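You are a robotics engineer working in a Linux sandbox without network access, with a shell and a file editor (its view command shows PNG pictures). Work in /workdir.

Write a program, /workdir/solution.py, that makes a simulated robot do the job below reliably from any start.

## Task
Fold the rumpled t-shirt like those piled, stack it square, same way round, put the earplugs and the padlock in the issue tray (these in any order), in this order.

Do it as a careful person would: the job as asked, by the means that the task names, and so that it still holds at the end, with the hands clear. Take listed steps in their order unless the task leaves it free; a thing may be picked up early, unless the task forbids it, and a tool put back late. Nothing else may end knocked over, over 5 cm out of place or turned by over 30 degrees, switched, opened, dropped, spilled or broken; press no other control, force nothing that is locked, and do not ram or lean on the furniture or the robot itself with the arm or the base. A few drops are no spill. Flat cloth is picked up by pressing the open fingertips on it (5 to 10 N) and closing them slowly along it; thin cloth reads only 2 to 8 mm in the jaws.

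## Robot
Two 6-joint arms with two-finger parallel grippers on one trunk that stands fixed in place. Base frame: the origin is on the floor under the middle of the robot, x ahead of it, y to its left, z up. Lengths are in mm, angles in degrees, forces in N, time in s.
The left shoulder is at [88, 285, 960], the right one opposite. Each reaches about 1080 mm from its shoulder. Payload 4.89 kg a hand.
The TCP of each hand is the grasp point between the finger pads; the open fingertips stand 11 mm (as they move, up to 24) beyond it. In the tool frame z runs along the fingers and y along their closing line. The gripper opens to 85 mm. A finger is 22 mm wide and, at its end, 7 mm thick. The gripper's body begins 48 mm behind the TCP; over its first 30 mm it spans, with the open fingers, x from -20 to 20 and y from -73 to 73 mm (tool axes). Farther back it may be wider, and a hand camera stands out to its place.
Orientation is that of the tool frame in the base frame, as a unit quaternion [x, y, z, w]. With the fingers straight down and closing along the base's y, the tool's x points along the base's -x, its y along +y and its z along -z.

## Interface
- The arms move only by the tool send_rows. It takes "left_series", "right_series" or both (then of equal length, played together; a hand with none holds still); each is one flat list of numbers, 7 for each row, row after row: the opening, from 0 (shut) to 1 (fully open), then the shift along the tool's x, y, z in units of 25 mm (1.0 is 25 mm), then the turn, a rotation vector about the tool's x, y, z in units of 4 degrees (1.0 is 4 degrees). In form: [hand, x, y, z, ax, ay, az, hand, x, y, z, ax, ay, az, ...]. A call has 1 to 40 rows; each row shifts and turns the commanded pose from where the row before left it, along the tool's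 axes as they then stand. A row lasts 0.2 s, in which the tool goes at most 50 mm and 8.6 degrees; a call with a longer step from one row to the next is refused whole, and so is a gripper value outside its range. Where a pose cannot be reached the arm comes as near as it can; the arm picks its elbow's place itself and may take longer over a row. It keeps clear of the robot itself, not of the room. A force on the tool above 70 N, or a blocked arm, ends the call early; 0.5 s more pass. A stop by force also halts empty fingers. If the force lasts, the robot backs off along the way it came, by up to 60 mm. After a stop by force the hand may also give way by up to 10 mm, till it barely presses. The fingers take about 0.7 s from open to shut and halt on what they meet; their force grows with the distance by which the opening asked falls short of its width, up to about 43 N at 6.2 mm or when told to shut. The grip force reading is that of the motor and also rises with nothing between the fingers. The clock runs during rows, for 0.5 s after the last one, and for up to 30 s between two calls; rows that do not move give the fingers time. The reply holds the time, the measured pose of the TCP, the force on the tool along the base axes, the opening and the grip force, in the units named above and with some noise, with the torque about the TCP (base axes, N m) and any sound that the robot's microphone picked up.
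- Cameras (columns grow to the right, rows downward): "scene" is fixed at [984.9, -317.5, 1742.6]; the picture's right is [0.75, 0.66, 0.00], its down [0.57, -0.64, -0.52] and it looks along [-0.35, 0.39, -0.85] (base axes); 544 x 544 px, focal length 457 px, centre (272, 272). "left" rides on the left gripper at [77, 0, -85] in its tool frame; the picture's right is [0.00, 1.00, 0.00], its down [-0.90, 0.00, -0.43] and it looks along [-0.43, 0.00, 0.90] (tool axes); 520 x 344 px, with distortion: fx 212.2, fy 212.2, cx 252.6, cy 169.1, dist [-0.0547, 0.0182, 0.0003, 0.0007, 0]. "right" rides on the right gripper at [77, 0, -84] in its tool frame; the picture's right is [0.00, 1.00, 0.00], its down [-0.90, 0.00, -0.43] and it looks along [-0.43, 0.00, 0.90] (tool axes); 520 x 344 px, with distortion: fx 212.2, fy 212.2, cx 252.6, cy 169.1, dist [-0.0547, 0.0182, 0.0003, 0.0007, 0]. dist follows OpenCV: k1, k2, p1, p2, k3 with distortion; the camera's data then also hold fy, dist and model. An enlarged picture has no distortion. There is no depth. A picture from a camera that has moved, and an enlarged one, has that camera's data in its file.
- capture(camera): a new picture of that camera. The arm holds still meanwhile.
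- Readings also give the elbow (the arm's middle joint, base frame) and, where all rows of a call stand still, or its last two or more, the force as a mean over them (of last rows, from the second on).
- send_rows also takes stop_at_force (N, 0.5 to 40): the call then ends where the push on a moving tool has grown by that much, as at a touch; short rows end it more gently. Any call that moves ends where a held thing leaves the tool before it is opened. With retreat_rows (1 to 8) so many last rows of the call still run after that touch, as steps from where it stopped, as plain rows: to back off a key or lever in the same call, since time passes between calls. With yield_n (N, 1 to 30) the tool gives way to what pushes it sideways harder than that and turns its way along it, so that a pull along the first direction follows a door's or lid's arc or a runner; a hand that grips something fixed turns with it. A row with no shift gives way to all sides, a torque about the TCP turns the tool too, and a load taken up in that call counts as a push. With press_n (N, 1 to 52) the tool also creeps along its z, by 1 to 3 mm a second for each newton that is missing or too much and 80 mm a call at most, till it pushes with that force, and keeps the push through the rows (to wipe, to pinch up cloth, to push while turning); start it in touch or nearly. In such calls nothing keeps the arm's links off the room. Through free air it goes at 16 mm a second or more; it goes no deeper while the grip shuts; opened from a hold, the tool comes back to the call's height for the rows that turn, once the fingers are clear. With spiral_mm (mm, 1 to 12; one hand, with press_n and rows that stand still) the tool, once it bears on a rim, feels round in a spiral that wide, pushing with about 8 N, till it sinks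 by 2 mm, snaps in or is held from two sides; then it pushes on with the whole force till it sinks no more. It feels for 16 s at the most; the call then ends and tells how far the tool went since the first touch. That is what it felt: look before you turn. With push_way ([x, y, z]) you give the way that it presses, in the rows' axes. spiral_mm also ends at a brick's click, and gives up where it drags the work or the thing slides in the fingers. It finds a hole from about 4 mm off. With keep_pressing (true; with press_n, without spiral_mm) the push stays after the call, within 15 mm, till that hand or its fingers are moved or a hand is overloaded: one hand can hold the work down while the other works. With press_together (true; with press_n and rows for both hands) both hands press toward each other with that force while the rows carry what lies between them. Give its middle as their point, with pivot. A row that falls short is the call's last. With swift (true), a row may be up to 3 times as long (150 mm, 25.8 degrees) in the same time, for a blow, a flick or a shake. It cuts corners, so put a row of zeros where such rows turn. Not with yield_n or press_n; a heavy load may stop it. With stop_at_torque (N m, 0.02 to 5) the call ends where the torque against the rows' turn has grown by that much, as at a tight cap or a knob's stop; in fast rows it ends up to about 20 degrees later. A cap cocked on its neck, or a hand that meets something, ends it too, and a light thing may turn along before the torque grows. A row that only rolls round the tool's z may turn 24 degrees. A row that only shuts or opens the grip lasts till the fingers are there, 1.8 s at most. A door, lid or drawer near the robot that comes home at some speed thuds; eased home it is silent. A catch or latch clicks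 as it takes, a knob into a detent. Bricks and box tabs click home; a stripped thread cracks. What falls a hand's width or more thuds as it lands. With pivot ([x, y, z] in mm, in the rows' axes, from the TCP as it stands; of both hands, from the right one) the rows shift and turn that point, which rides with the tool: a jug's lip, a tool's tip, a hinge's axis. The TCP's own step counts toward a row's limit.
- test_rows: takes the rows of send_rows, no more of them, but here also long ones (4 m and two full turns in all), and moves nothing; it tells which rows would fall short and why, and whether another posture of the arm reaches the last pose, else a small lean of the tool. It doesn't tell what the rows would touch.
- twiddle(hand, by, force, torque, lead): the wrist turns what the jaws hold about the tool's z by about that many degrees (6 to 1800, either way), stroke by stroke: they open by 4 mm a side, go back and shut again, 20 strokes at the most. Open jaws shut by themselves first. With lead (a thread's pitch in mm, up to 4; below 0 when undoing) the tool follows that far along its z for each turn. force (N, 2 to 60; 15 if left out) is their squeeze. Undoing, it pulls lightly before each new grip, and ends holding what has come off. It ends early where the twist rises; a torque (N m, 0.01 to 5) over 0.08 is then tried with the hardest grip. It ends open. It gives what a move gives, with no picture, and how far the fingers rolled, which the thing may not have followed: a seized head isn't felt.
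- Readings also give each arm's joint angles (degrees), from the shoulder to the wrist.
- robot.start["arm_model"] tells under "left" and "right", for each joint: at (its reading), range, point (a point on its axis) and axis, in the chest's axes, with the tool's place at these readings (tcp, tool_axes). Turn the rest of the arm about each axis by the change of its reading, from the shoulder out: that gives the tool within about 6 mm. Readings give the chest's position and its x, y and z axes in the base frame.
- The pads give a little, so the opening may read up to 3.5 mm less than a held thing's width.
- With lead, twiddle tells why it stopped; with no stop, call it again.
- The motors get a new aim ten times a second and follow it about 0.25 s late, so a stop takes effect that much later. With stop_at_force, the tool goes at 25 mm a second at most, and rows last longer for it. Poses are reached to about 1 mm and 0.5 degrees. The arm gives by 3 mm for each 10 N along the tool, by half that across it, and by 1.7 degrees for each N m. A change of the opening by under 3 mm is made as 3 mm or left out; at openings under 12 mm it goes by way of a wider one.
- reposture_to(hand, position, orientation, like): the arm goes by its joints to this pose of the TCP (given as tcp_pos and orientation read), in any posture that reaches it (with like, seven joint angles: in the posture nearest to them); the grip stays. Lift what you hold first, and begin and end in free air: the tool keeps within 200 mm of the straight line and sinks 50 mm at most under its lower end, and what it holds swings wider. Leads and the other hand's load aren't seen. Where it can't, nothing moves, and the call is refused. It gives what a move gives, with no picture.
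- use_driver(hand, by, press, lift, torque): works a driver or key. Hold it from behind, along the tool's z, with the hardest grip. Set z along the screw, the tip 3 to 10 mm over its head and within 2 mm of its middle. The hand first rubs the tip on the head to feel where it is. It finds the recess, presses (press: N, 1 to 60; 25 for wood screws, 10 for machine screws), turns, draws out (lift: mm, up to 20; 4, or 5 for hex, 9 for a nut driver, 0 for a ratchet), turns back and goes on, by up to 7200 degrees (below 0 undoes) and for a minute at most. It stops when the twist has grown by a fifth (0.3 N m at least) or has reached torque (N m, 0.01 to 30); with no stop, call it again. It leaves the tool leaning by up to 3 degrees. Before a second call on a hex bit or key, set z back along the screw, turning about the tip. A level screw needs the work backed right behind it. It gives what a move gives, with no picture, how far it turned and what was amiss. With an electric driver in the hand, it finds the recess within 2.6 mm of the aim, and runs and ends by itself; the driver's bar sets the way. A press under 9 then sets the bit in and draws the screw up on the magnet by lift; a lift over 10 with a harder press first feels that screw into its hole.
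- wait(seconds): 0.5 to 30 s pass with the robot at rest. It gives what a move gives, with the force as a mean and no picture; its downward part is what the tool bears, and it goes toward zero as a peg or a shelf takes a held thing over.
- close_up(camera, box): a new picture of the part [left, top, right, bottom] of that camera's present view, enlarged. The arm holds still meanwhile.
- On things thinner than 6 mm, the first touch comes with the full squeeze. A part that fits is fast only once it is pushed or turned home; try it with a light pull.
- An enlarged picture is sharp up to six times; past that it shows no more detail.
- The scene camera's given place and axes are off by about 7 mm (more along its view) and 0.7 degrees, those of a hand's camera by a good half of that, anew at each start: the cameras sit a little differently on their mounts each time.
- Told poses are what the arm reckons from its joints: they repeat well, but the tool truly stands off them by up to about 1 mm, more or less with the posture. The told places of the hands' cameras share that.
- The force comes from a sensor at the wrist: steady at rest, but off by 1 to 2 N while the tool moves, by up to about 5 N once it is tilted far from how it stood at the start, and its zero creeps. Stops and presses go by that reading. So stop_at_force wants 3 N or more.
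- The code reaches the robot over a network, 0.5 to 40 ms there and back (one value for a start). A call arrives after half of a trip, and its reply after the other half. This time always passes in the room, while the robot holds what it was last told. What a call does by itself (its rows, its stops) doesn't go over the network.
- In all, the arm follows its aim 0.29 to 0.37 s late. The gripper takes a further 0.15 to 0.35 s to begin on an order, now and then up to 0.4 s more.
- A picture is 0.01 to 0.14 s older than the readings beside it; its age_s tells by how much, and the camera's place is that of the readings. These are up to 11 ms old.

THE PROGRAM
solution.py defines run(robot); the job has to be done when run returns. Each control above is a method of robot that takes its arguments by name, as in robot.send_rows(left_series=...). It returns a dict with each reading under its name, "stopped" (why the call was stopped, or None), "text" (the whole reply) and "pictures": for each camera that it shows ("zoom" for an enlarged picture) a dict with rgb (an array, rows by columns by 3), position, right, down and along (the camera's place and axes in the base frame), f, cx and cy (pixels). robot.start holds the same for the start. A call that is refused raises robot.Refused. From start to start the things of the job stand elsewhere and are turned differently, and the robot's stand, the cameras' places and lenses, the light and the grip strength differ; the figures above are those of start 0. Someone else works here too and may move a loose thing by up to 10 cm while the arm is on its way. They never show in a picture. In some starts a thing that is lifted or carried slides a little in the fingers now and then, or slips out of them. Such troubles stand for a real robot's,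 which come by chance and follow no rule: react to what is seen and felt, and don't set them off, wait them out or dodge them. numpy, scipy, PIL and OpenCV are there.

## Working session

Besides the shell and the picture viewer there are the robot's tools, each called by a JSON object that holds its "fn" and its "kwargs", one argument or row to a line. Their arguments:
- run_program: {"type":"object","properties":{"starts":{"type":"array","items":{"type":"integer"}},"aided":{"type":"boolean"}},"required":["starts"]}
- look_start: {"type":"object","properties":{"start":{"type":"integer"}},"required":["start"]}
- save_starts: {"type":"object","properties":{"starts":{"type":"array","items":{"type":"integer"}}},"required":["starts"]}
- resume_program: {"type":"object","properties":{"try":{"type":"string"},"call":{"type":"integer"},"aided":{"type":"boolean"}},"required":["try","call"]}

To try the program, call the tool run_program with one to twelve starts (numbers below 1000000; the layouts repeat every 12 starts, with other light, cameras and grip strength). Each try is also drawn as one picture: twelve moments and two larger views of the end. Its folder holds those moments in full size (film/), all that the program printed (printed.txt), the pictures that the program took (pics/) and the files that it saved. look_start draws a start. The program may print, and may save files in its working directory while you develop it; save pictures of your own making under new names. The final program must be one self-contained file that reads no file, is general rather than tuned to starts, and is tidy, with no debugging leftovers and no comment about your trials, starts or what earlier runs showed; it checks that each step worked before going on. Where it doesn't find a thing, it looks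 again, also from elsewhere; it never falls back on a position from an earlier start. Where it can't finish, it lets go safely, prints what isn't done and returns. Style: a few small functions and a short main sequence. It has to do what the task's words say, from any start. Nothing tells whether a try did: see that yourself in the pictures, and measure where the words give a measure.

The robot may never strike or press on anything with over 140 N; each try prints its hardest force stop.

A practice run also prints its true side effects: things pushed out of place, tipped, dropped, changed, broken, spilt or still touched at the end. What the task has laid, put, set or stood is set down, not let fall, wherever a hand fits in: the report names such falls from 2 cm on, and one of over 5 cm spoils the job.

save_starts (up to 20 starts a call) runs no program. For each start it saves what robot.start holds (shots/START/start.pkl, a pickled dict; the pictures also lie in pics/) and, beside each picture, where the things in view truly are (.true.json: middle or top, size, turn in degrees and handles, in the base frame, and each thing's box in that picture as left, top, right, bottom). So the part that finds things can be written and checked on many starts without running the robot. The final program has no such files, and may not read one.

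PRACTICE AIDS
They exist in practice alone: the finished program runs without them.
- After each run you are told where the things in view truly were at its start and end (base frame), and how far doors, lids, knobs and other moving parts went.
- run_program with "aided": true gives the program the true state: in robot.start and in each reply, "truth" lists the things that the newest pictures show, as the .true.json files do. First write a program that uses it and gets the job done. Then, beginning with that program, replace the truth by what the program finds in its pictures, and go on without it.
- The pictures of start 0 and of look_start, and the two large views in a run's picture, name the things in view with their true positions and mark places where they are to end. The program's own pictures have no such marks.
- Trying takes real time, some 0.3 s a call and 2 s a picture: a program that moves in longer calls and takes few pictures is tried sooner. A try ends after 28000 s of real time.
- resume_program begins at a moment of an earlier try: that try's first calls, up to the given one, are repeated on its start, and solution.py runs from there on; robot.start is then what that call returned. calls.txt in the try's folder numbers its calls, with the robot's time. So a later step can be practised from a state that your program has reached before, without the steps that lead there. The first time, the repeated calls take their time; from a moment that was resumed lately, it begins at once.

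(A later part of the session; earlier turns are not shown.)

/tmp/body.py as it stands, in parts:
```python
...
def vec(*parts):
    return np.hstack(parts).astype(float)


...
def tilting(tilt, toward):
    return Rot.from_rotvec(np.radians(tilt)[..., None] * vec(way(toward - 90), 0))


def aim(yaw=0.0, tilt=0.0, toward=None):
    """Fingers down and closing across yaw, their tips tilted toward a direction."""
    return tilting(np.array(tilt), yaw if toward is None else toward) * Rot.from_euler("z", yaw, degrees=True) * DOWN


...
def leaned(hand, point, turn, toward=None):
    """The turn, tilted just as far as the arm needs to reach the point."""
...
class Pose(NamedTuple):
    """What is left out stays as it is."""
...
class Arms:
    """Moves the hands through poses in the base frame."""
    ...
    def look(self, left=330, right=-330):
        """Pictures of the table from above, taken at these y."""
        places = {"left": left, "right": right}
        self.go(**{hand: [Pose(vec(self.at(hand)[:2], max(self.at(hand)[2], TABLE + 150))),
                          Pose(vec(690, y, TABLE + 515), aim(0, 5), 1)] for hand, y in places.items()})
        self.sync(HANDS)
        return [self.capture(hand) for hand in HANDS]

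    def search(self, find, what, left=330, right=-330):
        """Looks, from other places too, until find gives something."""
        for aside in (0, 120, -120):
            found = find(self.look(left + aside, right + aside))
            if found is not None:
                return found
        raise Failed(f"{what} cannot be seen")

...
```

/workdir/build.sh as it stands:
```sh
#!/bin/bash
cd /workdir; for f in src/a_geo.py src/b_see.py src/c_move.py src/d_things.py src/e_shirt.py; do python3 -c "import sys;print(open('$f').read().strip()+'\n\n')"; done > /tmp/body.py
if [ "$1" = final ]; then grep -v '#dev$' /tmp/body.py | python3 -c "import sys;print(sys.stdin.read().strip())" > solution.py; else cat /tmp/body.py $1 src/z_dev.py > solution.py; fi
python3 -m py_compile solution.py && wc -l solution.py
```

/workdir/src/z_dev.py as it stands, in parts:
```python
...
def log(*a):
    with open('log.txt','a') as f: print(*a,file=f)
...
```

```bash
cd /workdir; for d in runs/015_* runs/016_*; do echo $d; grep -v "   end " $d/log.txt | sed -E 's/\| ([lr]) \[[-0-9]+, [-0-9]+, ([0-9]+)\] F\[[-0-9]+, [-0-9]+, ([-0-9]+)\]/| z\2 F\3/g' | cut -c1-200; done
```

```text
runs/015_start24
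layout 0
wall 7660.106942653656
pair 575 -20/22 ['.......', '.......', '.......']
pair 575 -20/22+15 ['.......', '.......', '.......']
pair 575 -20/22+30 ['.......', '.......', '.......']
pair 575 -35/25 ['.......', '.......', '.......']
pair 575 -45/30 ['.......', '.......', '.......']
pair 575 -30/35 ['.......', '.......', '.......']
runs/015_start25
layout 1
wall 7662.9659016132355
pair 620 -20/22 ['.......', '.......', '.......']
pair 620 -20/22+15 ['.......', '.......', '.......']
pair 620 -20/22+30 ['.......', '.......', '.......']
pair 620 -35/25 ['.......', '.......', '.......']
pair 620 -45/30 ['.......', '.......', '.......']
pair 620 -30/35 ['.......', '.......', '.......']
runs/015_start26
layout 2
wall 7666.495660305023
pair 675 -20/22 ['......r', '......r', '.......']
pair 675 -20/22+15 ['......r', '......r', '.......']
pair 675 -20/22+30 ['......r', '......r', '.......']
pair 675 -35/25 ['......r', '......r', '.......']
pair 675 -45/30 ['......r', '......r', '.......']
pair 675 -30/35 ['......r', '......r', '.......']
runs/016_start3
layout 3
wall 7790.7732808589935
variant 3
#8 t=17.6 w=232    rows [0.0] 0 [7] | z768 F6 w5.2 g16.1 | z780 F7 w11.2 g8.3
#9 t=19.0 w=258    rows [0] 4 [] | z769 F1 w5.2 g15.6 | z783 F4 w6.8 g16.5
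#10 t=20.0 w=272 lifted | z809 F0 w5.2 g15.9 | z821 F0 w6.0 g14.7
variant 1
#17 t=36.6 w=443    rows [0] 0 [7] | z766 F6 w5.6 g2.4 | z773 F7 w3.6 g2.8
#18 t=38.6 w=470    rows [0.1, 0] 0 [7] | z766 F6 w3.6 g24.6 | z773 F6 w2.0 g24.7
#19 t=39.6 w=479 lifted | z804 F0 w3.6 g24.1 | z809 F0 w2.0 g24.6
wall 8310.41759300232
runs/016_start4
layout 4
wall 7778.985652208328
variant 4
#8 t=14.3 w=146    rows [0.1] 0 [7] | z768 F8 w11.5 g3.3 | z778 F8 w13.9 g6.7
#9 t=15.1 w=164    rows [0.1] 3 [] | z768 F4 w11.3 g1.9 | z780 F4 w13.7 g4.9
#10 t=16.8 w=197    rows [0] 0 [] | z768 F4 w4.3 g42.0 | z780 F6 w6.7 g28.3
#11 t=17.7 w=215 lifted | z807 F0 w4.3 g42.1 | z818 F-1 w6.5 g27.0
variant 2
#18 t=33.1 w=406    rows [0.4, 0.3, 0.2, 0.2, 0.1, 0.1, 0.0] 0 [7] | z766 F8 w4.3 g8.2 | z773 F7 w4.3 g6.9
#19 t=38.7 w=507    rows [0] 0 [] | z766 F8 w4.3 g7.9 | z773 F7 w4.3 g6.4
#20 t=39.6 w=519 lifted | z802 F0 w4.1 g7.1 | z809 F0 w4.1 g4.5
wall 8341.93387389183
runs/016_start5
layout 5
wall 7793.719327688217
variant 5
#8 t=14.8 w=169    rows [0] 0 [7] | z768 F6 w3.8 g40.9 | z779 F8 w6.4 g33.3
#9 t=15.7 w=194    rows [0] 3 [] | z768 F3 w3.8 g40.6 | z780 F5 w6.4 g33.0
#10 t=18.3 w=240    rows [0.0] 0 [] | z768 F2 w5.1 g6.5 | z783 F3 w6.1 g32.5
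#11 t=24.0 w=334    rows [0] 0 [] | z768 F3 w5.1 g6.3 | z783 F3 w6.1 g32.5
#12 t=24.9 w=358 lifted | z807 F0 w5.1 g6.0 | z817 F-1 w6.1 g31.4
variant 3
#19 t=39.5 w=490    rows [0.0] 0 [7] | z767 F8 w4.8 g15.7 | z773 F6 w3.2 g2.0
#20 t=41.0 w=508    rows [0] 4 [] | z768 F1 w3.8 g40.4 | z774 F2 w1.9 g40.9
#21 t=41.9 w=521 lifted | z808 F0 w3.8 g40.4 | z813 F0 w1.9 g41.1
wall 8346.807715177536
runs/016_start6
layout 6
wall 7780.516127586365
variant 0
#8 t=17.3 w=207    rows [0] 0 [7] | z768 F7 w5.3 g5.7 | z779 F7 w6.5 g15.6
time: 17.3
left_tcp_pos: [938.3, 301.7, 768.2]
left_orientation: [-0.671, 0.741, 0.0, -0.004]
left_contact_force: [-1.8, 0.3, 6.9]
left_torque: [-0.02, 0.06, 0.0]
left_gripper_width: 5.3
left_gripper_force: 5.7
left_joint angles: [-1.1, 69.5, 0.0, 35.1, 104.3, 89.7, 83.2]
left_elbow: [458.0, 421.0, 1109.0]
right_tcp_pos: [832.3, -15.8, 779.2]
right_orientation: [-0.668, 0.744, 0.004, 0.001]
right_contact_force: [0.0, 1.5, 6.9]
right_torque: [-0.08, -0.04, 0.01]
right_gripper_width: 6.5
right_gripper_force: 15.6
right_joint angles: [18.7, 65.5, 0.0, 41.5, 107.0, 89.6, -65.2]
right_elbow: [424.1, -289.9, 1136.0]
left joints allow a turn about the tool's z of: [250.0, -90.0]
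right joints allow a turn about the tool's z of: [240.0, -110.0]
chest position: [-0.3, 0.1, 960.0]
chest axes: [[1.0, 0.0, 0.0004], [0.0, 1.0, 0.0], [-0.0004, 0.0, 1.0]]
#9 t=24.2 w=320    rows [0.0, 0] 0 [] | z769 F1 w5.3 g5.3 | z782 F4 w6.5 g14.9
#10 t=25.7 w=347    rows [0.0, 0] 0 [] | z769 F2 w4.2 g24.2 | z782 F3 w5.3 g24.7
#11 t=26.6 w=360 lifted | z803 F0 w4.2 g24.7 | z814 F0 w5.3 g25.0
variant 4
#18 t=40.5 w=495    rows [0.1] 0 [7] | z768 F8 w10.6 g2.0 | z774 F5 w12.2 g1.7
#19 t=41.4 w=505    rows [0.1] 3 [] | z768 F3 w10.3 g0.9 | z774 F4 w11.8 g1.1
#20 t=47.1 w=588    rows [0] 0 [] | z768 F3 w4.2 g25.0 | z774 F3 w3.0 g3.4
#21 t=48.0 w=599 lifted | z807 F-1 w4.2 g24.9 | z812 F0 w2.7 g2.3
wall 8410.61971116066
runs/016_start7
layout 7
wall 7792.313560247421
variant 1
#8 t=14.9 w=156    rows [0] 0 [7] | z768 F8 w4.0 g42.9 | z779 F8 w6.8 g36.3
#9 t=17.3 w=197    rows [0.1, 0] 0 [7] | z768 F7 w4.4 g42.4 | z779 F8 w7.2 g29.1
#10 t=18.3 w=217 lifted | z804 F0 w4.4 g42.9 | z815 F0 w6.4 g26.4
variant 5
#17 t=35.8 w=402    rows [0] 0 [7] | z766 F7 w4.4 g8.6 | z773 F7 w3.2 g42.8
#18 t=36.6 w=414    rows [0] 3 [] | z767 F2 w4.4 g8.2 | z774 F3 w3.2 g42.8
#19 t=38.0 w=434    rows [0.0] 0 [] | z766 F3 w5.2 g2.5 | z774 F4 w5.2 g2.3
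#20 t=39.2 w=451    rows [0] 0 [] | z766 F3 w3.2 g42.9 | z774 F3 w3.2 g42.7
#21 t=40.1 w=463 lifted | z806 F0 w3.2 g42.1 | z813 F0 w3.2 g43.0
wall 8282.924899578094
runs/016_start8
layout 8
wall 7787.014944076538
variant 2
#8 t=15.9 w=193    rows [0.4, 0.3, 0.2, 0.2, 0.1, 0.1, 0.0] 0 [7] | z768 F6 w5.6 g5.7 | z780 F8 w7.2 g15.1
#9 t=21.6 w=322    rows [0] 0 [] | z768 F6 w3.6 g37.4 | z780 F8 w6.8 g14.3
#10 t=22.6 w=338 lifted | z805 F0 w3.6 g37.7 | z816 F-1 w6.0 g11.5
variant 0
#17 t=36.4 w=480    rows [0] 0 [7] | z766 F7 w4.0 g22.9 | z774 F7 w1.6 g38.0
time: 36.4
left_tcp_pos: [722.1, 281.5, 766.5]
left_orientation: [-0.688, 0.726, -0.001, 0.004]
left_contact_force: [0.9, -0.9, 7.3]
left_torque: [0.01, 0.04, 0.0]
left_gripper_width: 4.0
left_gripper_force: 22.9
left_joint angles: [0.5, 41.2, 0.0, 92.8, 134.4, 90.3, 87.3]
left_elbow: [339.9, 411.1, 1279.9]
right_tcp_pos: [683.4, 37.3, 773.5]
right_orientation: [-0.686, 0.727, -0.001, 0.005]
right_contact_force: [0.8, 1.0, 6.7]
right_torque: [-0.1, -0.05, -0.01]
right_gripper_width: 1.6
right_gripper_force: 38.0
right_joint angles: [26.3, 51.0, 0.0, 71.9, 123.4, 90.0, -60.5]
right_elbow: [353.0, -267.1, 1227.2]
left joints allow a turn about the tool's z of: [260.0, -80.0]
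right joints allow a turn about the tool's z of: [230.0, -110.0]
chest position: [-0.3, -0.0, 960.2]
chest axes: [[1.0, 0.0, 0.0003], [0.0, 1.0, 0.0001], [-0.0003, -0.0001, 1.0]]
#18 t=39.1 w=512    rows [0.0, 0] 0 [] | z767 F1 w4.0 g22.4 | z775 F2 w1.6 g37.7
#19 t=40.8 w=531    rows [0.0, 0] 0 [] | z767 F1 w4.0 g29.5 | z775 F2 w2.0 g23.9
#20 t=41.6 w=540 lifted | z803 F0 w4.0 g28.4 | z809 F-1 w2.0 g23.4
wall 8365.716733694077
```

```bash
cd /workdir; cat > /tmp/probe.py <<'E'
def run(robot):
    arms=Arms(robot); arms.look()
    def test(L,R):
        series={}
        for h,path in (('left',L),('right',R)):
            cur=arms.pose[h]; rows=[]
            for p,t in path:
                t=leaned(h,p,t); b=cur.turn.inv(); rows+=[.6,*b.apply(p-cur.point)/25,*(b*t).as_rotvec(degrees=True)/4]; cur=Pose(p,t)
            series[h+'_series']=[float(v) for v in rows]
        return robot.test_rows(**series)['text']
    for xe in (600,680):
      for name,tl in (('-20/22',aim(-20,22)),('-20/22+20',tilting(np.array(20.),-90)*aim(-20,22)),('-20/35',aim(-20,35)),('-40/30',aim(-40,30)),('0/0',aim(0,0)),('-90/25',aim(-90,25))):
        out=[]
        for gap in (225,190):
            o=[]
            for y,z in ((-340,820),(-240,840),(-130,840),(-40,830),(60,770),(140,840),(190,900)):
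                l,r=vec(xe+180-gap/2,y,z),vec(xe+180+gap/2,y,z)
                offs=[300]+list(range(60,-161,-20))
                t=test([(l+[0,d,0],tl) for d in offs],[(r,aim(20))]*len(offs))
                m=re.search(r'left hand would fall short: row (\d+)',t)
                o.append('r' if t.startswith('right') and 'its end' in t else -offs[int(m[1])-2] if m else 'ok' if 'every row' in t else t[:60])
            out.append(' '.join(f'{v:>4}' for v in o))
        log('pair',xe,f'{name:10}',' | '.join(out))
E
./build.sh /tmp/probe.py; python3 -c "
from PIL import Image
a=[Image.open('/workdir/runs/014_start39/film/'+n) for n in ('07_123s.png','08_148s.png')]
w=Image.new('RGB',(sum(i.width for i in a),a[0].height)); w.paste(a[0],(0,0)); w.paste(a[1],(a[0].width,0)); w.save('/workdir/pics/t.png')"
```

```text
822 solution.py
```

{"fn": "run_program", "kwargs": {
  "starts": [24],
  "aided": true
}}

```text
start 24: the program ran to its end; ended at 4 s after 171 calls; force stops 0; side effects: none; picture: runs/017_start24/film.png
truly, at the start (base frame, mm): rumpled orange t-shirt middle [859.0, 139.0, 759.0], its own corners (two of the hem, then the upper outer ends) [[758.0, 264.0, 743.0], [861.0, 79.0, 755.0], [821.0, 199.0, 741.0], [827.0, 369.0, 741.0]], the middle of its top edge [894.0, 227.0, 742.0], 26% lying open; earplugs middle [666.0, -253.0, 751.0], turned -71.0 degrees; issue tray top [812.0, 546.0, 744.0], turned -70.0 degrees; padlock middle [685.0, -85.0, 750.0], turned 17.0 degrees
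truly, at the end (base frame, mm): rumpled orange t-shirt middle [859.0, 139.0, 759.0], its own corners (two of the hem, then the upper outer ends) [[758.0, 264.0, 743.0], [861.0, 79.0, 755.0], [821.0, 199.0, 741.0], [827.0, 369.0, 741.0]], the middle of its top edge [894.0, 227.0, 742.0], 26% lying open; earplugs middle [666.0, -253.0, 751.0], turned -71.0 degrees; issue tray top [812.0, 546.0, 744.0], turned -70.0 degrees; padlock middle [685.0, -85.0, 750.0], turned 17.0 degrees
```

```bash
cd /workdir; grep pair runs/017_start24/log.txt | cut -c1-250
```

```text
pair 600 -20/22      120   ok  140   ok   ok  100   60 |  100   ok  140   ok   ok   80   60
pair 600 -20/22+20   120   ok   ok   ok   ok   ok  100 |  120   ok   ok   ok   ok  140  100
pair 600 -20/35      100   ok   ok   ok   ok   ok   80 |  100   ok   ok   ok   ok   ok   80
pair 600 -40/30      120   ok   ok   ok   ok   ok   80 |  100   ok   ok   ok   ok   ok   80
pair 600 0/0         120   ok   80  100   20   40   20 |  120  -60  -40  -20    0   20   20
pair 600 -90/25      120   ok   ok   ok  100   80   80 |  100   60   80   80  100   80   80
pair 680 -20/22       60   ok  140   ok   40   20   40 |   40  140  120   40   40   20   20
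pair 680 -20/22+20    60   ok   ok   ok   80   40   40 |   60   ok   ok   ok   80   40   40
pair 680 -20/35       40   ok   ok   ok   40   40   40 |   40  140   ok   ok   40   20   20
pair 680 -40/30       60   ok   ok   ok   40   40   60 |   40   ok   ok   ok   40   40   40
pair 680 0/0          60   ok  -40  -20    0    0   20 |   60   ok  -40  -20    0    0    0
pair 680 -90/25       60   ok   60   60   40   60   80 |   40  140   40   60   60   60   60
```

View /workdir/pics/t.png

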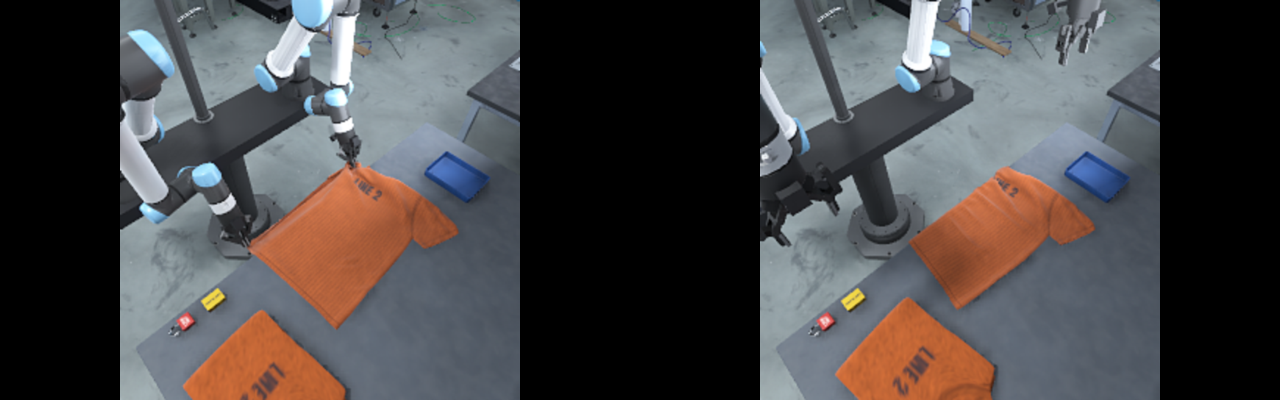

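```bash
cd /workdir; ls; cat build.sh; wc -l src/*; cat src/a_geo.py src/b_see.py
```

```text
__pycache__
build.sh
dev
pics
runs
shots
solution.py
src
start0
#!/bin/bash
cd /workdir; for f in src/a_geo.py src/b_see.py src/c_move.py src/d_things.py src/e_shirt.py; do python3 -c "import sys;print(open('$f').read().strip()+'\n\n')"; done > /tmp/body.py
if [ "$1" = final ]; then grep -v '#dev$' /tmp/body.py | python3 -c "import sys;print(sys.stdin.read().strip())" > solution.py; else cat /tmp/body.py $1 src/z_dev.py > solution.py; fi
python3 -m py_compile solution.py && wc -l solution.py
   89 src/a_geo.py
  145 src/b_see.py
  154 src/c_move.py
  204 src/d_things.py
  167 src/e_shirt.py
   38 src/z_dev.py
  797 total
"""Fold a rumpled t-shirt, stack it on the pile, and put the earplugs and the padlock in the tray."""
import re
from typing import NamedTuple

import cv2
import numpy as np
from scipy import ndimage
from scipy.spatial.transform import Rotation as Rot

HANDS = ("left", "right")
TABLE = 740.0  # height of the table top
TABLE_LENGTH = 1400
DOWN = Rot.from_quat([0, 1, 0, 0])


class Failed(Exception):
    """A step could not be done."""


# ---------------------------------------------------------------- geometry

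def vec(*parts):
    return np.hstack(parts).astype(float)


def size(v):
    return float(np.linalg.norm(v))


def way(degrees):
    return vec(np.cos(np.radians(degrees)), np.sin(np.radians(degrees)))


def angle(v):
    return float(np.degrees(np.arctan2(v[1], v[0])))


def wrap(degrees, period=180):
    return (degrees + period / 2) % period - period / 2


class Box(NamedTuple):
    """A rectangle on the table; its length lies along yaw."""
    centre: np.ndarray
    yaw: float
    length: float
    width: float

    def at(self, along, across=0.0):
        return self.centre + along * way(self.yaw) + across * way(self.yaw + 90)

    def corners(self):
        return np.array([self.at(a * self.length / 2, b * self.width / 2) for a in (-1, 1) for b in (-1, 1)])

    def local(self, points):
        return (points - self.centre) @ np.array([way(self.yaw), way(self.yaw + 90)]).T


def tilting(tilt, toward):
    return Rot.from_rotvec(np.radians(tilt)[..., None] * vec(way(toward - 90), 0))


def aim(yaw=0.0, tilt=0.0, toward=None):
    """Fingers down and closing across yaw, their tips tilted toward a direction."""
    return tilting(np.array(tilt), yaw if toward is None else toward) * Rot.from_euler("z", yaw, degrees=True) * DOWN


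def arm_root(hand):
    return vec(60, 420 if hand == "left" else -420, 960)


def heading(hand, point):
    return angle(point[:2] - arm_root(hand)[:2])


def leaned(hand, point, turn, toward=None):
    """The turn, tilted just as far as the arm needs to reach the point."""
    turns = tilting(np.arange(86.0), heading(hand, point) if toward is None else toward) * turn
    fingers = turns.apply([0, 0, 1])
    wrist = point - 242 * fingers - arm_root(hand)
    swing = np.arctan2(wrist[:, 1], wrist[:, 0])
    swing += np.sign(arm_root(hand)[1]) * np.arcsin(134 / np.hypot(wrist[:, 0], wrist[:, 1]))
    normal = np.stack([-np.sin(swing), np.cos(swing), 0 * swing], 1)
    link = np.cross(fingers, normal)
    wrist -= 100 * link / np.linalg.norm(link, axis=1, keepdims=True)
    stretch = np.sqrt((wrist ** 2).sum(1) - (wrist * normal).sum(1) ** 2)
    return turns[int(np.argmin(np.maximum(stretch, 801)))]


# ---------------------------------------------------------------- seeing

CELL = 2
GRID = np.stack(np.meshgrid(np.arange(440, 1400, CELL), np.arange(-900, 960, CELL), indexing="ij"), -1).astype(float)
X, Y = GRID[..., 0], GRID[..., 1]


def balanced(rgb):
    """The colours without the camera's cast: what is nearly grey becomes grey."""
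    rgb = rgb.astype(np.float32) + 1
    red, blue = rgb[..., 0], rgb[..., 2]
    greys = rgb[(red < 1.3 * blue) & (blue < 1.8 * red) & (red > 40) & (rgb.max(2) < 245)]
    return rgb / np.median(greys / greys.mean(1, keepdims=True), axis=0) if len(greys) > 500 else rgb


def top_view(picture, z):
    """The picture laid onto the level plane at height z; zero where it does not see."""
    rays = np.dstack([GRID, np.full_like(X, z)]) - picture["position"]
    depth = np.maximum(rays @ picture["along"], 1)
    x, y = rays @ picture["right"] / depth, rays @ picture["down"] / depth
    if picture.get("dist") is not None:
        k1, k2, p1, p2, k3 = picture["dist"]
        r2 = np.minimum(x * x + y * y, 4)
        k = 1 + k1 * r2 + k2 * r2 ** 2 + k3 * r2 ** 3
        x, y = x * k + 2 * p1 * x * y + p2 * (r2 + 2 * x * x), y * k + p1 * (r2 + 2 * y * y) + 2 * p2 * x * y
    column = picture["cx"] - 0.5 + picture["f"] * x
    row = picture["cy"] - 0.5 + picture.get("fy", picture["f"]) * y
    return cv2.remap(balanced(picture["rgb"]), column.astype(np.float32), row.astype(np.float32), cv2.INTER_LINEAR)


def mosaic(pictures, z):
    """One top view in which each place is taken from the camera nearest to it."""
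    views = np.array([top_view(p, z) for p in pictures], np.float32)
    nearest = np.argmin([abs(Y - p["position"][1]) for p in pictures], axis=0)
    return cv2.GaussianBlur(np.take_along_axis(views, nearest[None, ..., None], 0)[0], (0, 0), 0.8)


def coloured(view, colour):
    red, green, blue = np.moveaxis(view, 2, 0)
    if colour == "blue":
        return (blue - red > 0.3 * blue + 4) & (blue - green > 0.15 * blue)
    low, high, least = {"red": (-0.4, 0.2, 0.2), "orange": (0.21, 0.5, 0.42), "yellow": (0.62, 1.1, 0.48)}[colour]
    warmth = red - blue
    return (warmth > least * red + 6) & (green - blue > low * warmth) & (green - blue < high * warmth)


def blobs(mask, least):
    """The patches of the mask that cover at least so many mm2, largest first."""
    labels, _ = ndimage.label(ndimage.binary_opening(mask, iterations=2))
    areas = np.bincount(labels.ravel())[1:] * CELL ** 2
    return [ndimage.binary_fill_holes(labels == i + 1) for i in np.argsort(-areas) if areas[i] >= least]


def box_of(mask, near=0.0):
    """The least rectangle round the mask, with the yaw of its longer side taken close to near."""
    centre, (a, b), yaw = cv2.minAreaRect(GRID[mask].astype(np.float32))
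    return Box(vec(centre), near + wrap(yaw + 90 * (b > a) - near), max(a, b) + CELL, min(a, b) + CELL)


def squared(mask, near):
    """The rectangle that holds the mask but for small points; its length lies close to near."""
    frame = Box(vec(0, 0), near + wrap(box_of(mask).yaw - near, 90), 0, 0)
    low, high = np.percentile(frame.local(GRID[mask]), (1, 99), axis=0)
    return Box(frame.at(*(low + high) / 2), frame.yaw, *(high - low) / 0.98)


def long_axis(mask):
    """The mask's middle and the direction, to the left, in which it is longest."""
    axis = np.linalg.eigh(np.cov(GRID[mask].T))[1][:, 1]
    return Box(GRID[mask].mean(0), angle(axis) % 180, 0, 0)


def step_strength(view, axis, region):
    """For each place along an axis, how clear a straight step in colour crosses the region there."""
    seen = ndimage.binary_erosion(view.min(2) > 0, iterations=8)
    slope = ndimage.gaussian_filter(np.gradient(np.log(view + 10), axis=axis), (1 + 4 * axis, 5 - 4 * axis, 0))
    strength = (np.sqrt(np.linalg.norm(slope, axis=2)) * (region & seen)).sum(1 - axis)
    return np.maximum(strength - ndimage.median_filter(strength, 21), 0)


def find_table(pictures, pile):
    """The x of the table's front edge and the y of its right end, which lies beyond the pile."""
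    view = mosaic(pictures, TABLE)
    xs, ys = X[:, 0], Y[0]
    front = xs[np.argmax(step_strength(view, 0, abs(Y) < 550) * (xs < 800))]
    things = ndimage.binary_dilation(coloured(view, "orange") | coloured(view, "blue"), iterations=8)
    ends = step_strength(view, 1, (X > front + 10) & (X < front + 330) & ~things)
    ends = ndimage.gaussian_filter1d(np.sqrt(ends), 3)
    apart = TABLE_LENGTH // CELL
    both = (ends[:-apart] + ends[apart:]) * (ys[:-apart] < pile.corners()[:, 1].min() - 30)
    return float(front), float(ys[np.argmax(both)])


def find_pile(pictures, last=None, region=True):
    """The pile's outline, its yaw toward the collar: the squarest patch of cloth, or that nearest its last place."""
    patches = blobs(coloured(mosaic(pictures, TABLE + 24), "orange") & region, 60000)
    boxes = [box_of(patch, last.yaw if last else 0) for patch in patches]
    fills = [patch.sum() * CELL ** 2 / (box.length * box.width) for patch, box in zip(patches, boxes)]
    boxes = [(size(box.centre - last.centre) if last else -fill, box) for box, fill in zip(boxes, fills) if fill > 0.78]
    return min(boxes, key=lambda pair: pair[0])[1] if boxes else None


def find_tray(pictures):
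    patches = blobs(coloured(mosaic(pictures, TABLE + 30), "blue") & (X < 1200), 12000)
    return next((box for box in map(box_of, patches) if 170 < box.length < 250 and 120 < box.width < 200), None)


def find_item(pictures, colour, region):
    """The outline of the thing of that colour, its length toward the padlock's shackle."""
    view = mosaic(pictures, TABLE + 20)
    patches = blobs(ndimage.binary_closing(coloured(view, colour), iterations=2) & region, 500)
    box = next((box for box in map(box_of, patches) if box.length < 90 and box.width > 17), None)
    if box is None or colour != "red":
        return box
    grey = np.log(mosaic(pictures, TABLE + 11).mean(2) + 10)
    bare = (view.min(2) > 0) & ~ndimage.binary_dilation(view[..., 0] > 1.4 * view[..., 2], iterations=3)
    busy = np.hypot(*np.gradient(grey)) * bare

    def shackle(turn):
        along, across = np.moveaxis(box._replace(yaw=box.yaw + turn).local(GRID), 2, 0)
        return np.percentile(busy[(along > 26) & (along < 54) & (abs(across) < 17)], 60)

    return box._replace(yaw=box.yaw + max((0, 90, 180, 270), key=shackle))


def ends(mask, point, direction):
    """The two ends of the longest stretch of a line that lies in the mask."""
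    steps = np.arange(-900.0, 900.0)
    cells = (point + steps[:, None] * direction - GRID[0, 0]) / CELL
    labels, count = ndimage.label(ndimage.binary_closing(ndimage.map_coordinates(mask, cells.T, order=0), np.ones(25)))
    if not count:
        raise Failed("the shirt is not where it was laid")
    steps = steps[labels == 1 + np.argmax(np.bincount(labels)[1:])]
    return point + steps[0] * direction, point + steps[-1] * direction


def far_edge(mask, low, high):
    """A point on the mask's far edge between two y, and the edge's direction to the left."""
    points = np.array([(X[mask[:, j], j].max() + 1, Y[0, j]) for j in np.flatnonzero(mask.any(0)) if low < Y[0, j] < high])
    if len(points) < 60:
        raise Failed("the shirt shows no straight edge")
    dx, dy, x, y = cv2.fitLine(points.astype(np.float32), cv2.DIST_WELSCH, 5, 0.01, 0.01).ravel()
    return vec(x, y), vec(dx, dy) * np.sign(dy)
```

```bash
cd /workdir; cat src/c_move.py src/d_things.py
```

```text
# ---------------------------------------------------------------- moving

class Pose(NamedTuple):
    """What is left out stays as it is."""
    point: np.ndarray = None
    turn: Rot = None
    opening: float = None


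def between(a, b, share):
    turn = a.turn * Rot.from_rotvec((a.turn.inv() * b.turn).as_rotvec() * share)
    return Pose(a.point + (b.point - a.point) * share, turn, a.opening + (b.opening - a.opening) * share)


def resampled(paths, step):
    """The hands' paths cut into rows of at most step mm, in time with each other."""
    rows = {hand: path[:1] for hand, path in paths.items()}
    for leg in zip(*(zip(path, path[1:]) for path in paths.values())):
        count = max(max(size(b.point - a.point) / step, np.degrees((a.turn.inv() * b.turn).magnitude()) / 8.4, 1) for a, b in leg)
        count = int(np.ceil(count - 1e-6))
        for hand, (a, b) in zip(paths, leg):
            rows[hand] += [between(a, b, i / count) for i in range(1, count + 1)]
    return rows


def smoothed(path, span):
    path = path[:1] * (span - 1) + path + path[-1:] * (span - 1)
    windows = (zip(*path[i:i + span]) for i in range(len(path) - span + 1))
    return [Pose(np.mean(points, 0), Rot.concatenate(turns).mean(), openings[-1]) for points, turns, openings in windows]


class Arms:
    """Moves the hands through poses in the base frame."""

    def __init__(self, robot):
        self.robot, self.reply = robot, robot.start
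        self.pose = {hand: Pose(opening=min(1.0, self.width(hand) / 85)) for hand in HANDS}
        self.wanted = {}  # each hand's turn before it was leaned for reach
        self.sync(HANDS)

    def width(self, hand):
        return self.reply[hand + "_gripper_width"]

    def at(self, hand):
        return self.pose[hand].point

    def sync(self, hands):
        for hand in hands:
            self.wanted[hand] = Rot.from_quat(self.reply[hand + "_orientation"])
            self.pose[hand] = Pose(vec(self.reply[hand + "_tcp_pos"]), self.wanted[hand], self.pose[hand].opening)

    def play(self, paths, **options):
        """Sends the poses as rows; tells whether a touch that was asked for ended them."""
        for first in range(0, max(map(len, paths.values())), 40):
            series = {}
            for hand, path in paths.items():
                rows = []
                for pose in path[first:first + 40]:
                    back = self.pose[hand].turn.inv()
                    rows += [pose.opening, *back.apply(pose.point - self.at(hand)) / 25, *(back * pose.turn).as_rotvec(degrees=True) / 4]
                    self.pose[hand] = pose
                series[hand + "_series"] = [float(number) for number in rows]
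            self.reply = self.robot.send_rows(**series, **options)
            note_reply(self.reply, options)  #dev
            stopped = self.reply["stopped"]
            short = max(size(self.at(hand) - self.reply[hand + "_tcp_pos"]) for hand in paths) > 18
            if stopped or short or "press_n" in options:
                self.sync(paths)
            if stopped and "left the tool" in stopped and all(self.pose[hand].opening for hand in paths):
                done = first + int(re.search(r"row (\d+)", stopped)[1]) - 1
                rest = resampled({hand: [self.pose[hand]] + path[done:] for hand, path in paths.items()}, 49)
                return self.play(rest, **options)  # open fingers only came off something they rested on
            if stopped and "stop_at_force" in options:
                return True
            if stopped or (short and "press_n" not in options):
                raise Failed(stopped or "a pose is out of reach")
        return False

    def go(self, step=48, smooth=1, **options):
        """Takes left= and right=, a pose or a list of them; step is the mm to a row."""
        paths = {}
        for hand in [hand for hand in HANDS if hand in options]:
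            goals = options.pop(hand)
            path = [self.pose[hand]._replace(turn=self.wanted[hand])]
            for goal in goals if isinstance(goals, list) else [goals]:
                path.append(Pose(*(old if new is None else new for old, new in zip(path[-1], goal))))
            paths[hand], self.wanted[hand] = path, path[-1].turn
        for hand, path in resampled(paths, step).items():
            rows = smoothed(path, smooth)[1:]
            paths[hand] = [self.pose[hand]] + [row._replace(turn=leaned(hand, row.point, row.turn)) for row in rows]
        return self.play({hand: path[1:] for hand, path in resampled(paths, 49).items()}, **options)

    def shift(self, step=48, **options):
        """Like go, but left= and right= are shifts from where the hands are."""
        return self.go(step, **{key: Pose(self.at(key) + value) if key in HANDS else value for key, value in options.items()})

    def lower(self, hand, z, force=4):
        """Lowers the hand to z; tells whether it touched something on the way."""
        return self.go(5, stop_at_force=force, **{hand: Pose(vec(self.at(hand)[:2], z))})

    def release(self, hands=HANDS, opening=0.4, rise=70):
        self.go(**{hand: Pose(opening=opening) for hand in hands})
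        self.shift(25, **{hand: vec(0, 0, rise) for hand in hands})

    def capture(self, hand):
        reply = self.robot.capture(camera=hand)
        note_reply(reply)  #dev
        return reply["pictures"][hand]

    def look(self, left=330, right=-330):
        """Pictures of the table from above, taken at these y."""
        places = {"left": left, "right": right}
        self.go(**{hand: [Pose(vec(self.at(hand)[:2], max(self.at(hand)[2], TABLE + 150))),
                          Pose(vec(690, y, TABLE + 515), aim(0, 5), 1)] for hand, y in places.items()})
        self.sync(HANDS)
        return [self.capture(hand) for hand in HANDS]

    def search(self, find, what, left=330, right=-330):
        """Looks, from other places too, until find gives something."""
        for aside in (0, 120, -120):
            found = find(self.look(left + aside, right + aside))
            if found is not None:
                return found
        raise Failed(f"{what} cannot be seen")

    def pinch(self, spots, opening=0.5, slide=(0, 0), above=45, floor=TABLE):
        """Presses the open fingertips on the cloth and shuts them; spots gives each hand a place, a yaw and a tilt."""
        turns = {hand: leaned(hand, vec(place, floor + above), aim(yaw, tilt), yaw) for hand, (place, yaw, tilt) in spots.items()}
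        self.go(**{hand: [Pose(vec(place, floor + 130), turns[hand], opening), Pose(vec(place, floor + above))] for hand, (place, *_) in spots.items()})
        for hand in spots:
            self.lower(hand, floor + 8)
        note(self, "touch")  #dev
        shares = [(1 / 3, opening), (2 / 3, opening), (1, opening)] * bool(np.any(slide)) + [(1, 0)]
        self.play({hand: [Pose(self.at(hand) + share * vec(slide, 0), self.pose[hand].turn, wide) for share, wide in shares]
                   for hand in spots}, press_n=7)
        note(self, "shut")  #dev
        self.check_hold(spots)

    def check_hold(self, hands=HANDS, least=1.0):
        for hand in hands:
            if self.width(hand) < least:
                raise Failed(f"the {hand} hand holds nothing")

    def stretch(self, extra):
        """Pulls the cloth between the hands taut; returns its length."""
        out = self.at("left") - self.at("right")
        out /= size(out)
        self.shift(5, left=60 * out, right=-60 * out, stop_at_force=4)
        self.shift(left=extra / 2 * out, right=-extra / 2 * out)
        note(self, "taut")  #dev
        self.check_hold()
        return size(self.at("left") - self.at("right"))


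# ---------------------------------------------------------------- the rigid things

ITEMS = {"earplugs": "yellow", "padlock": "red"}
PILE_HEIGHT = 39
SIDE_GRIP = 40  # from the pile's middle toward its lower end


def tried(times, step, bench, *arguments):
    """Does the step again where it fails, letting go in between."""
    for left in reversed(range(times)):
        try:
            return step(bench, *arguments)
        except Failed as trouble:
            note(bench.arms, f"FAILED {step.__name__}: {trouble}")  #dev
            let_go(bench)
            if not left:
                raise


def let_go(bench):
    """Sets what the hands hold down on the table, opens them and lifts them clear."""
    arms = bench.arms
    holding = [hand for hand in HANDS if not arms.pose[hand].opening and arms.width(hand) > 1]
    if holding:
        places = {hand: vec(max(arms.at(hand)[0], bench.front + 40), arms.at(hand)[1]) for hand in holding}
        arms.go(30, **{hand: [Pose(vec(place, max(arms.at(hand)[2], TABLE + 90))), Pose(vec(place, TABLE + 90))] for hand, place in places.items()})
        for hand in holding:
            arms.lower(hand, TABLE + 30)
    arms.go(**{hand: Pose(opening=min(1, max(arms.pose[hand].opening, arms.width(hand) / 85 + 0.2, 0.4))) for hand in HANDS})
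    arms.go(25, **{hand: Pose(vec(arms.at(hand)[:2], max(arms.at(hand)[2], TABLE + 120))) for hand in HANDS})


class Bench:
    """The table, where the pile and the tray belong, and where the work is done."""

    def __init__(self, arms):
        self.arms = arms
        self.pile = self.pile_home = arms.search(find_pile, "the pile")
        self.front, self.end = find_table(arms.look(), self.pile)
        self.tray_home = self.tray()
        self.collar = float(np.clip(self.end + 955, 415, 455))  # y of the collar while the shirt is folded
        self.lane = min(self.pile.centre[0], self.front + 290)  # x along which the pile passes the parked items
        self.top = (X > self.front - 10) & (X < 1300) & (Y > self.end - 30) & (Y < self.end + TABLE_LENGTH + 30)

    def tray(self):
        return self.arms.search(find_tray, "the tray")

    def item(self, name):
        return self.arms.search(lambda pictures: find_item(pictures, ITEMS[name], self.top), "the " + name)

    def see_pile(self, region=True):
        y = min(self.pile.centre[1], -60)
        self.pile = self.arms.search(lambda pictures: find_pile(pictures, self.pile, region & self.top), "the pile", 380, y)
        note(self.arms, f"pile {self.pile}")  #dev
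        return self.pile

    def shirt(self, z=TABLE + 4, left=380, right=-160):
        """The mask of the cloth on the table that is not the pile."""
        along, across = np.moveaxis(abs(self.pile.local(GRID)), 2, 0)
        free = self.top & (X > self.front + 4) & ((along > self.pile.length / 2 + 20) | (across > self.pile.width / 2 + 14))
        return self.arms.search(lambda pictures: next(iter(blobs(coloured(mosaic(pictures, z), "orange") & free, 30000)), None),
                                "the shirt", left, right)


def slide_tray(bench, goal):
    """Takes the tray by its left wall and slides it to the goal."""
    arms = bench.arms
    for _ in range(3):
        tray = bench.tray()
        note(arms, f"tray {tray} goal {goal}")  #dev
        if size(tray.centre - goal.centre) < 18 and abs(tray.yaw - goal.yaw) < 8:
            return tray
        wall = tray.width / 2 - 6
        arms.go(left=[Pose(vec(tray.at(0, wall), TABLE + 150), aim(tray.yaw), 0.45), Pose(vec(tray.at(0, wall), TABLE + 68))])
        if not arms.lower("left", TABLE + 37):
            arms.go(left=Pose(opening=0))
            note(arms, "tray gripped")  #dev
            arms.go(28, 3, left=Pose(vec(goal.at(0, wall), TABLE + 38), aim(goal.yaw)))
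        arms.release(["left"], 0.35)
    raise Failed("the tray does not go to its place")


def move_item(bench, name, goal, yaw, floor=TABLE):
    """Carries the item low over the table and sets it down with its length along yaw."""
    arms, item = bench.arms, bench.item(name)
    for height in (190, 130, 130, 130):
        turn = 60 + wrap(item.yaw - 60)
        arms.go(right=Pose(vec(item.centre, TABLE + height), aim(turn), 0.75))
        seen = find_item([arms.capture("right")], ITEMS[name], bench.top)
        note(arms, f"{name} {item} seen {seen}")  #dev
        settled = seen is not None and height < 190 and size(seen.centre - item.centre) < 8 and abs(wrap(seen.yaw - item.yaw)) < 15
        item = seen or bench.item(name)
        if settled:
            break
    turn += wrap(item.yaw - turn)
    arms.go(right=[Pose(vec(item.centre, TABLE + 100), aim(turn), 0.75), Pose(vec(item.centre, TABLE + 50))])
    if arms.lower("right", TABLE + 27, 6):
        raise Failed(f"the fingers met something at the {name}")
    arms.go(right=Pose(opening=0))
    note(arms, "gripped")  #dev
    arms.check_hold(["right"], 15)
    arms.go(36, 2, right=[Pose(vec(item.centre, TABLE + 72)), Pose(vec(goal, TABLE + 72), aim(yaw))])
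    arms.check_hold(["right"], 15)
    arms.lower("right", floor + 26)
    note(arms, "set down")  #dev
    arms.release(["right"], arms.width("right") / 85 + 0.18)


def park_items(bench):
    """Sets the items by the front edge at the right, clear of the shirt and of the pile's ways."""
    names = sorted(ITEMS, key=lambda name: bench.item(name).centre[1])
    for name, y in zip(names, (bench.collar - 925, bench.collar - 830)):
        place = bench.item(name).centre
        if place[0] > bench.front + 62 or place[1] > y + 12:
            tried(3, move_item, bench, name, vec(bench.front + 40, y), 90)


def drag_pile(bench, goal):
    """Presses on the pile and drags it, without turning it, until its middle is at the goal."""
    arms = bench.arms
    for _ in range(3):
        pile = bench.see_pile()
        shift = goal - pile.centre
        if size(shift) < 18:
            return
        spot = pile.at(min(-30, 930 - pile.centre[0]))
        arms.go(right=[Pose(vec(spot, TABLE + 150), aim(), 1), Pose(vec(spot, TABLE + PILE_HEIGHT + 30))])
        if arms.lower("right", TABLE + PILE_HEIGHT - 5):
            start, count = arms.pose["right"], int(size(shift) / 16) + 1
            arms.play({"right": [start._replace(point=start.point + vec(shift, 0) * max(i, 0) / count) for i in range(-2, count + 1)]}, press_n=10)
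            note(arms, "dragged")  #dev
            bench.pile = pile._replace(centre=goal)
    raise Failed("the pile does not follow")


def turn_pile(bench, goal):
    """Holds the pile between the hands by its long sides and slides it to the goal, a Box."""
    arms, pile = bench.arms, bench.pile
    sides = {"left": 1, "right": -1}
    places = {hand: pile.at(-SIDE_GRIP, side * (pile.width / 2 + 30)) for hand, side in sides.items()}
    arms.go(**{hand: [Pose(vec(place, TABLE + 150), aim(pile.yaw - 90), 0.3), Pose(vec(place, TABLE + 90))] for hand, place in places.items()})
    if arms.go(5, stop_at_force=5, **{hand: Pose(vec(place, TABLE + 33)) for hand, place in places.items()}):
        raise Failed("the fingers met something beside the pile")
    arms.play({hand: [arms.pose[hand]] * 8 for hand in HANDS}, press_n=6, press_together=True)
    note(arms, "squeezed")  #dev
    middle = (arms.at("left") + arms.at("right"))[:2] / 2
    half = size(arms.at("left") - arms.at("right")) / 2
    if half < pile.width / 2 - 15 or half > pile.width / 2 + 24:
        raise Failed("the pile is not between the hands")
    start = pile._replace(centre=middle + SIDE_GRIP * way(pile.yaw))
    paths = {hand: [] for hand in HANDS}
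    for share in (1 - np.cos(np.linspace(0, np.pi, 37)[1:])) / 2:
        now = Box(start.centre + (share, share ** 3) * (goal.centre - start.centre), start.yaw + share * (goal.yaw - start.yaw), 0, 0)
        for hand, side in sides.items():
            point = vec(now.at(-SIDE_GRIP, side * half), TABLE + 33)
            paths[hand].append(Pose(point, leaned(hand, point, aim(now.yaw - 90)), 0.3))
    arms.play(paths, press_n=6, press_together=True)
    note(arms, "turned")  #dev
    bench.pile = pile._replace(centre=goal.centre, yaw=goal.yaw)
    arms.shift(**{hand: vec(12 * side * way(goal.yaw + 90), 0) for hand, side in sides.items()})
    arms.shift(25, left=vec(0, 0, 80), right=vec(0, 0, 80))


def push_pile(bench, goal):
    """Pushes the pile by the middle of its sides, first across and then along, until its middle is at the goal."""
    arms = bench.arms
    for _ in range(6):
        pile = bench.see_pile()
        along, across = pile.local(goal)
        if abs(across) < 16 and along < 16:
            return
        sideways = abs(across) >= 16
        toward = pile.yaw + (90 * np.sign(across) if sideways else 0)
        depth, distance = (pile.width, abs(across)) if sideways else (pile.length, along)
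        start = pile.centre - (depth / 2 + 34) * way(toward)
        arms.go(right=[Pose(vec(start, TABLE + 150), aim(toward, 6), 0.85), Pose(vec(start, TABLE + 85))])
        touched = arms.lower("right", TABLE + 22, 5)
        if arms.at("right")[2] < TABLE + 42:
            arms.shift(right=vec(0, 0, 5 * touched))
            arms.shift(14, right=vec((distance + 23) * way(toward), 0))
            note(arms, "pushed")  #dev
            arms.shift(right=vec(-15 * way(toward), 0))
            bench.pile = pile._replace(centre=pile.centre + distance * way(toward))
    raise Failed("the pile does not go back to its place")


def fill_tray(bench):
    """Brings the tray within the right hand's reach, sets both items in it and takes it back."""
    arms = bench.arms
    near = vec(bench.front + 120, max(10, bench.pile.corners()[:, 1].max() + 105))
    try:
        slide_tray(bench, bench.tray_home._replace(centre=near, yaw=0))
        for name, along in zip(ITEMS, (45, -45)):
            for _ in range(4):
                tray = bench.tray()
                if (abs(tray.local(bench.item(name).centre)) < (tray.length / 2 - 15, tray.width / 2 - 15)).all():
                    break
                tried(3, move_item, bench, name, tray.at(along), tray.yaw + 90, TABLE + 4)
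            else:
                raise Failed(f"the {name} did not stay in the tray")
    finally:
        slide_tray(bench, bench.tray_home)
```

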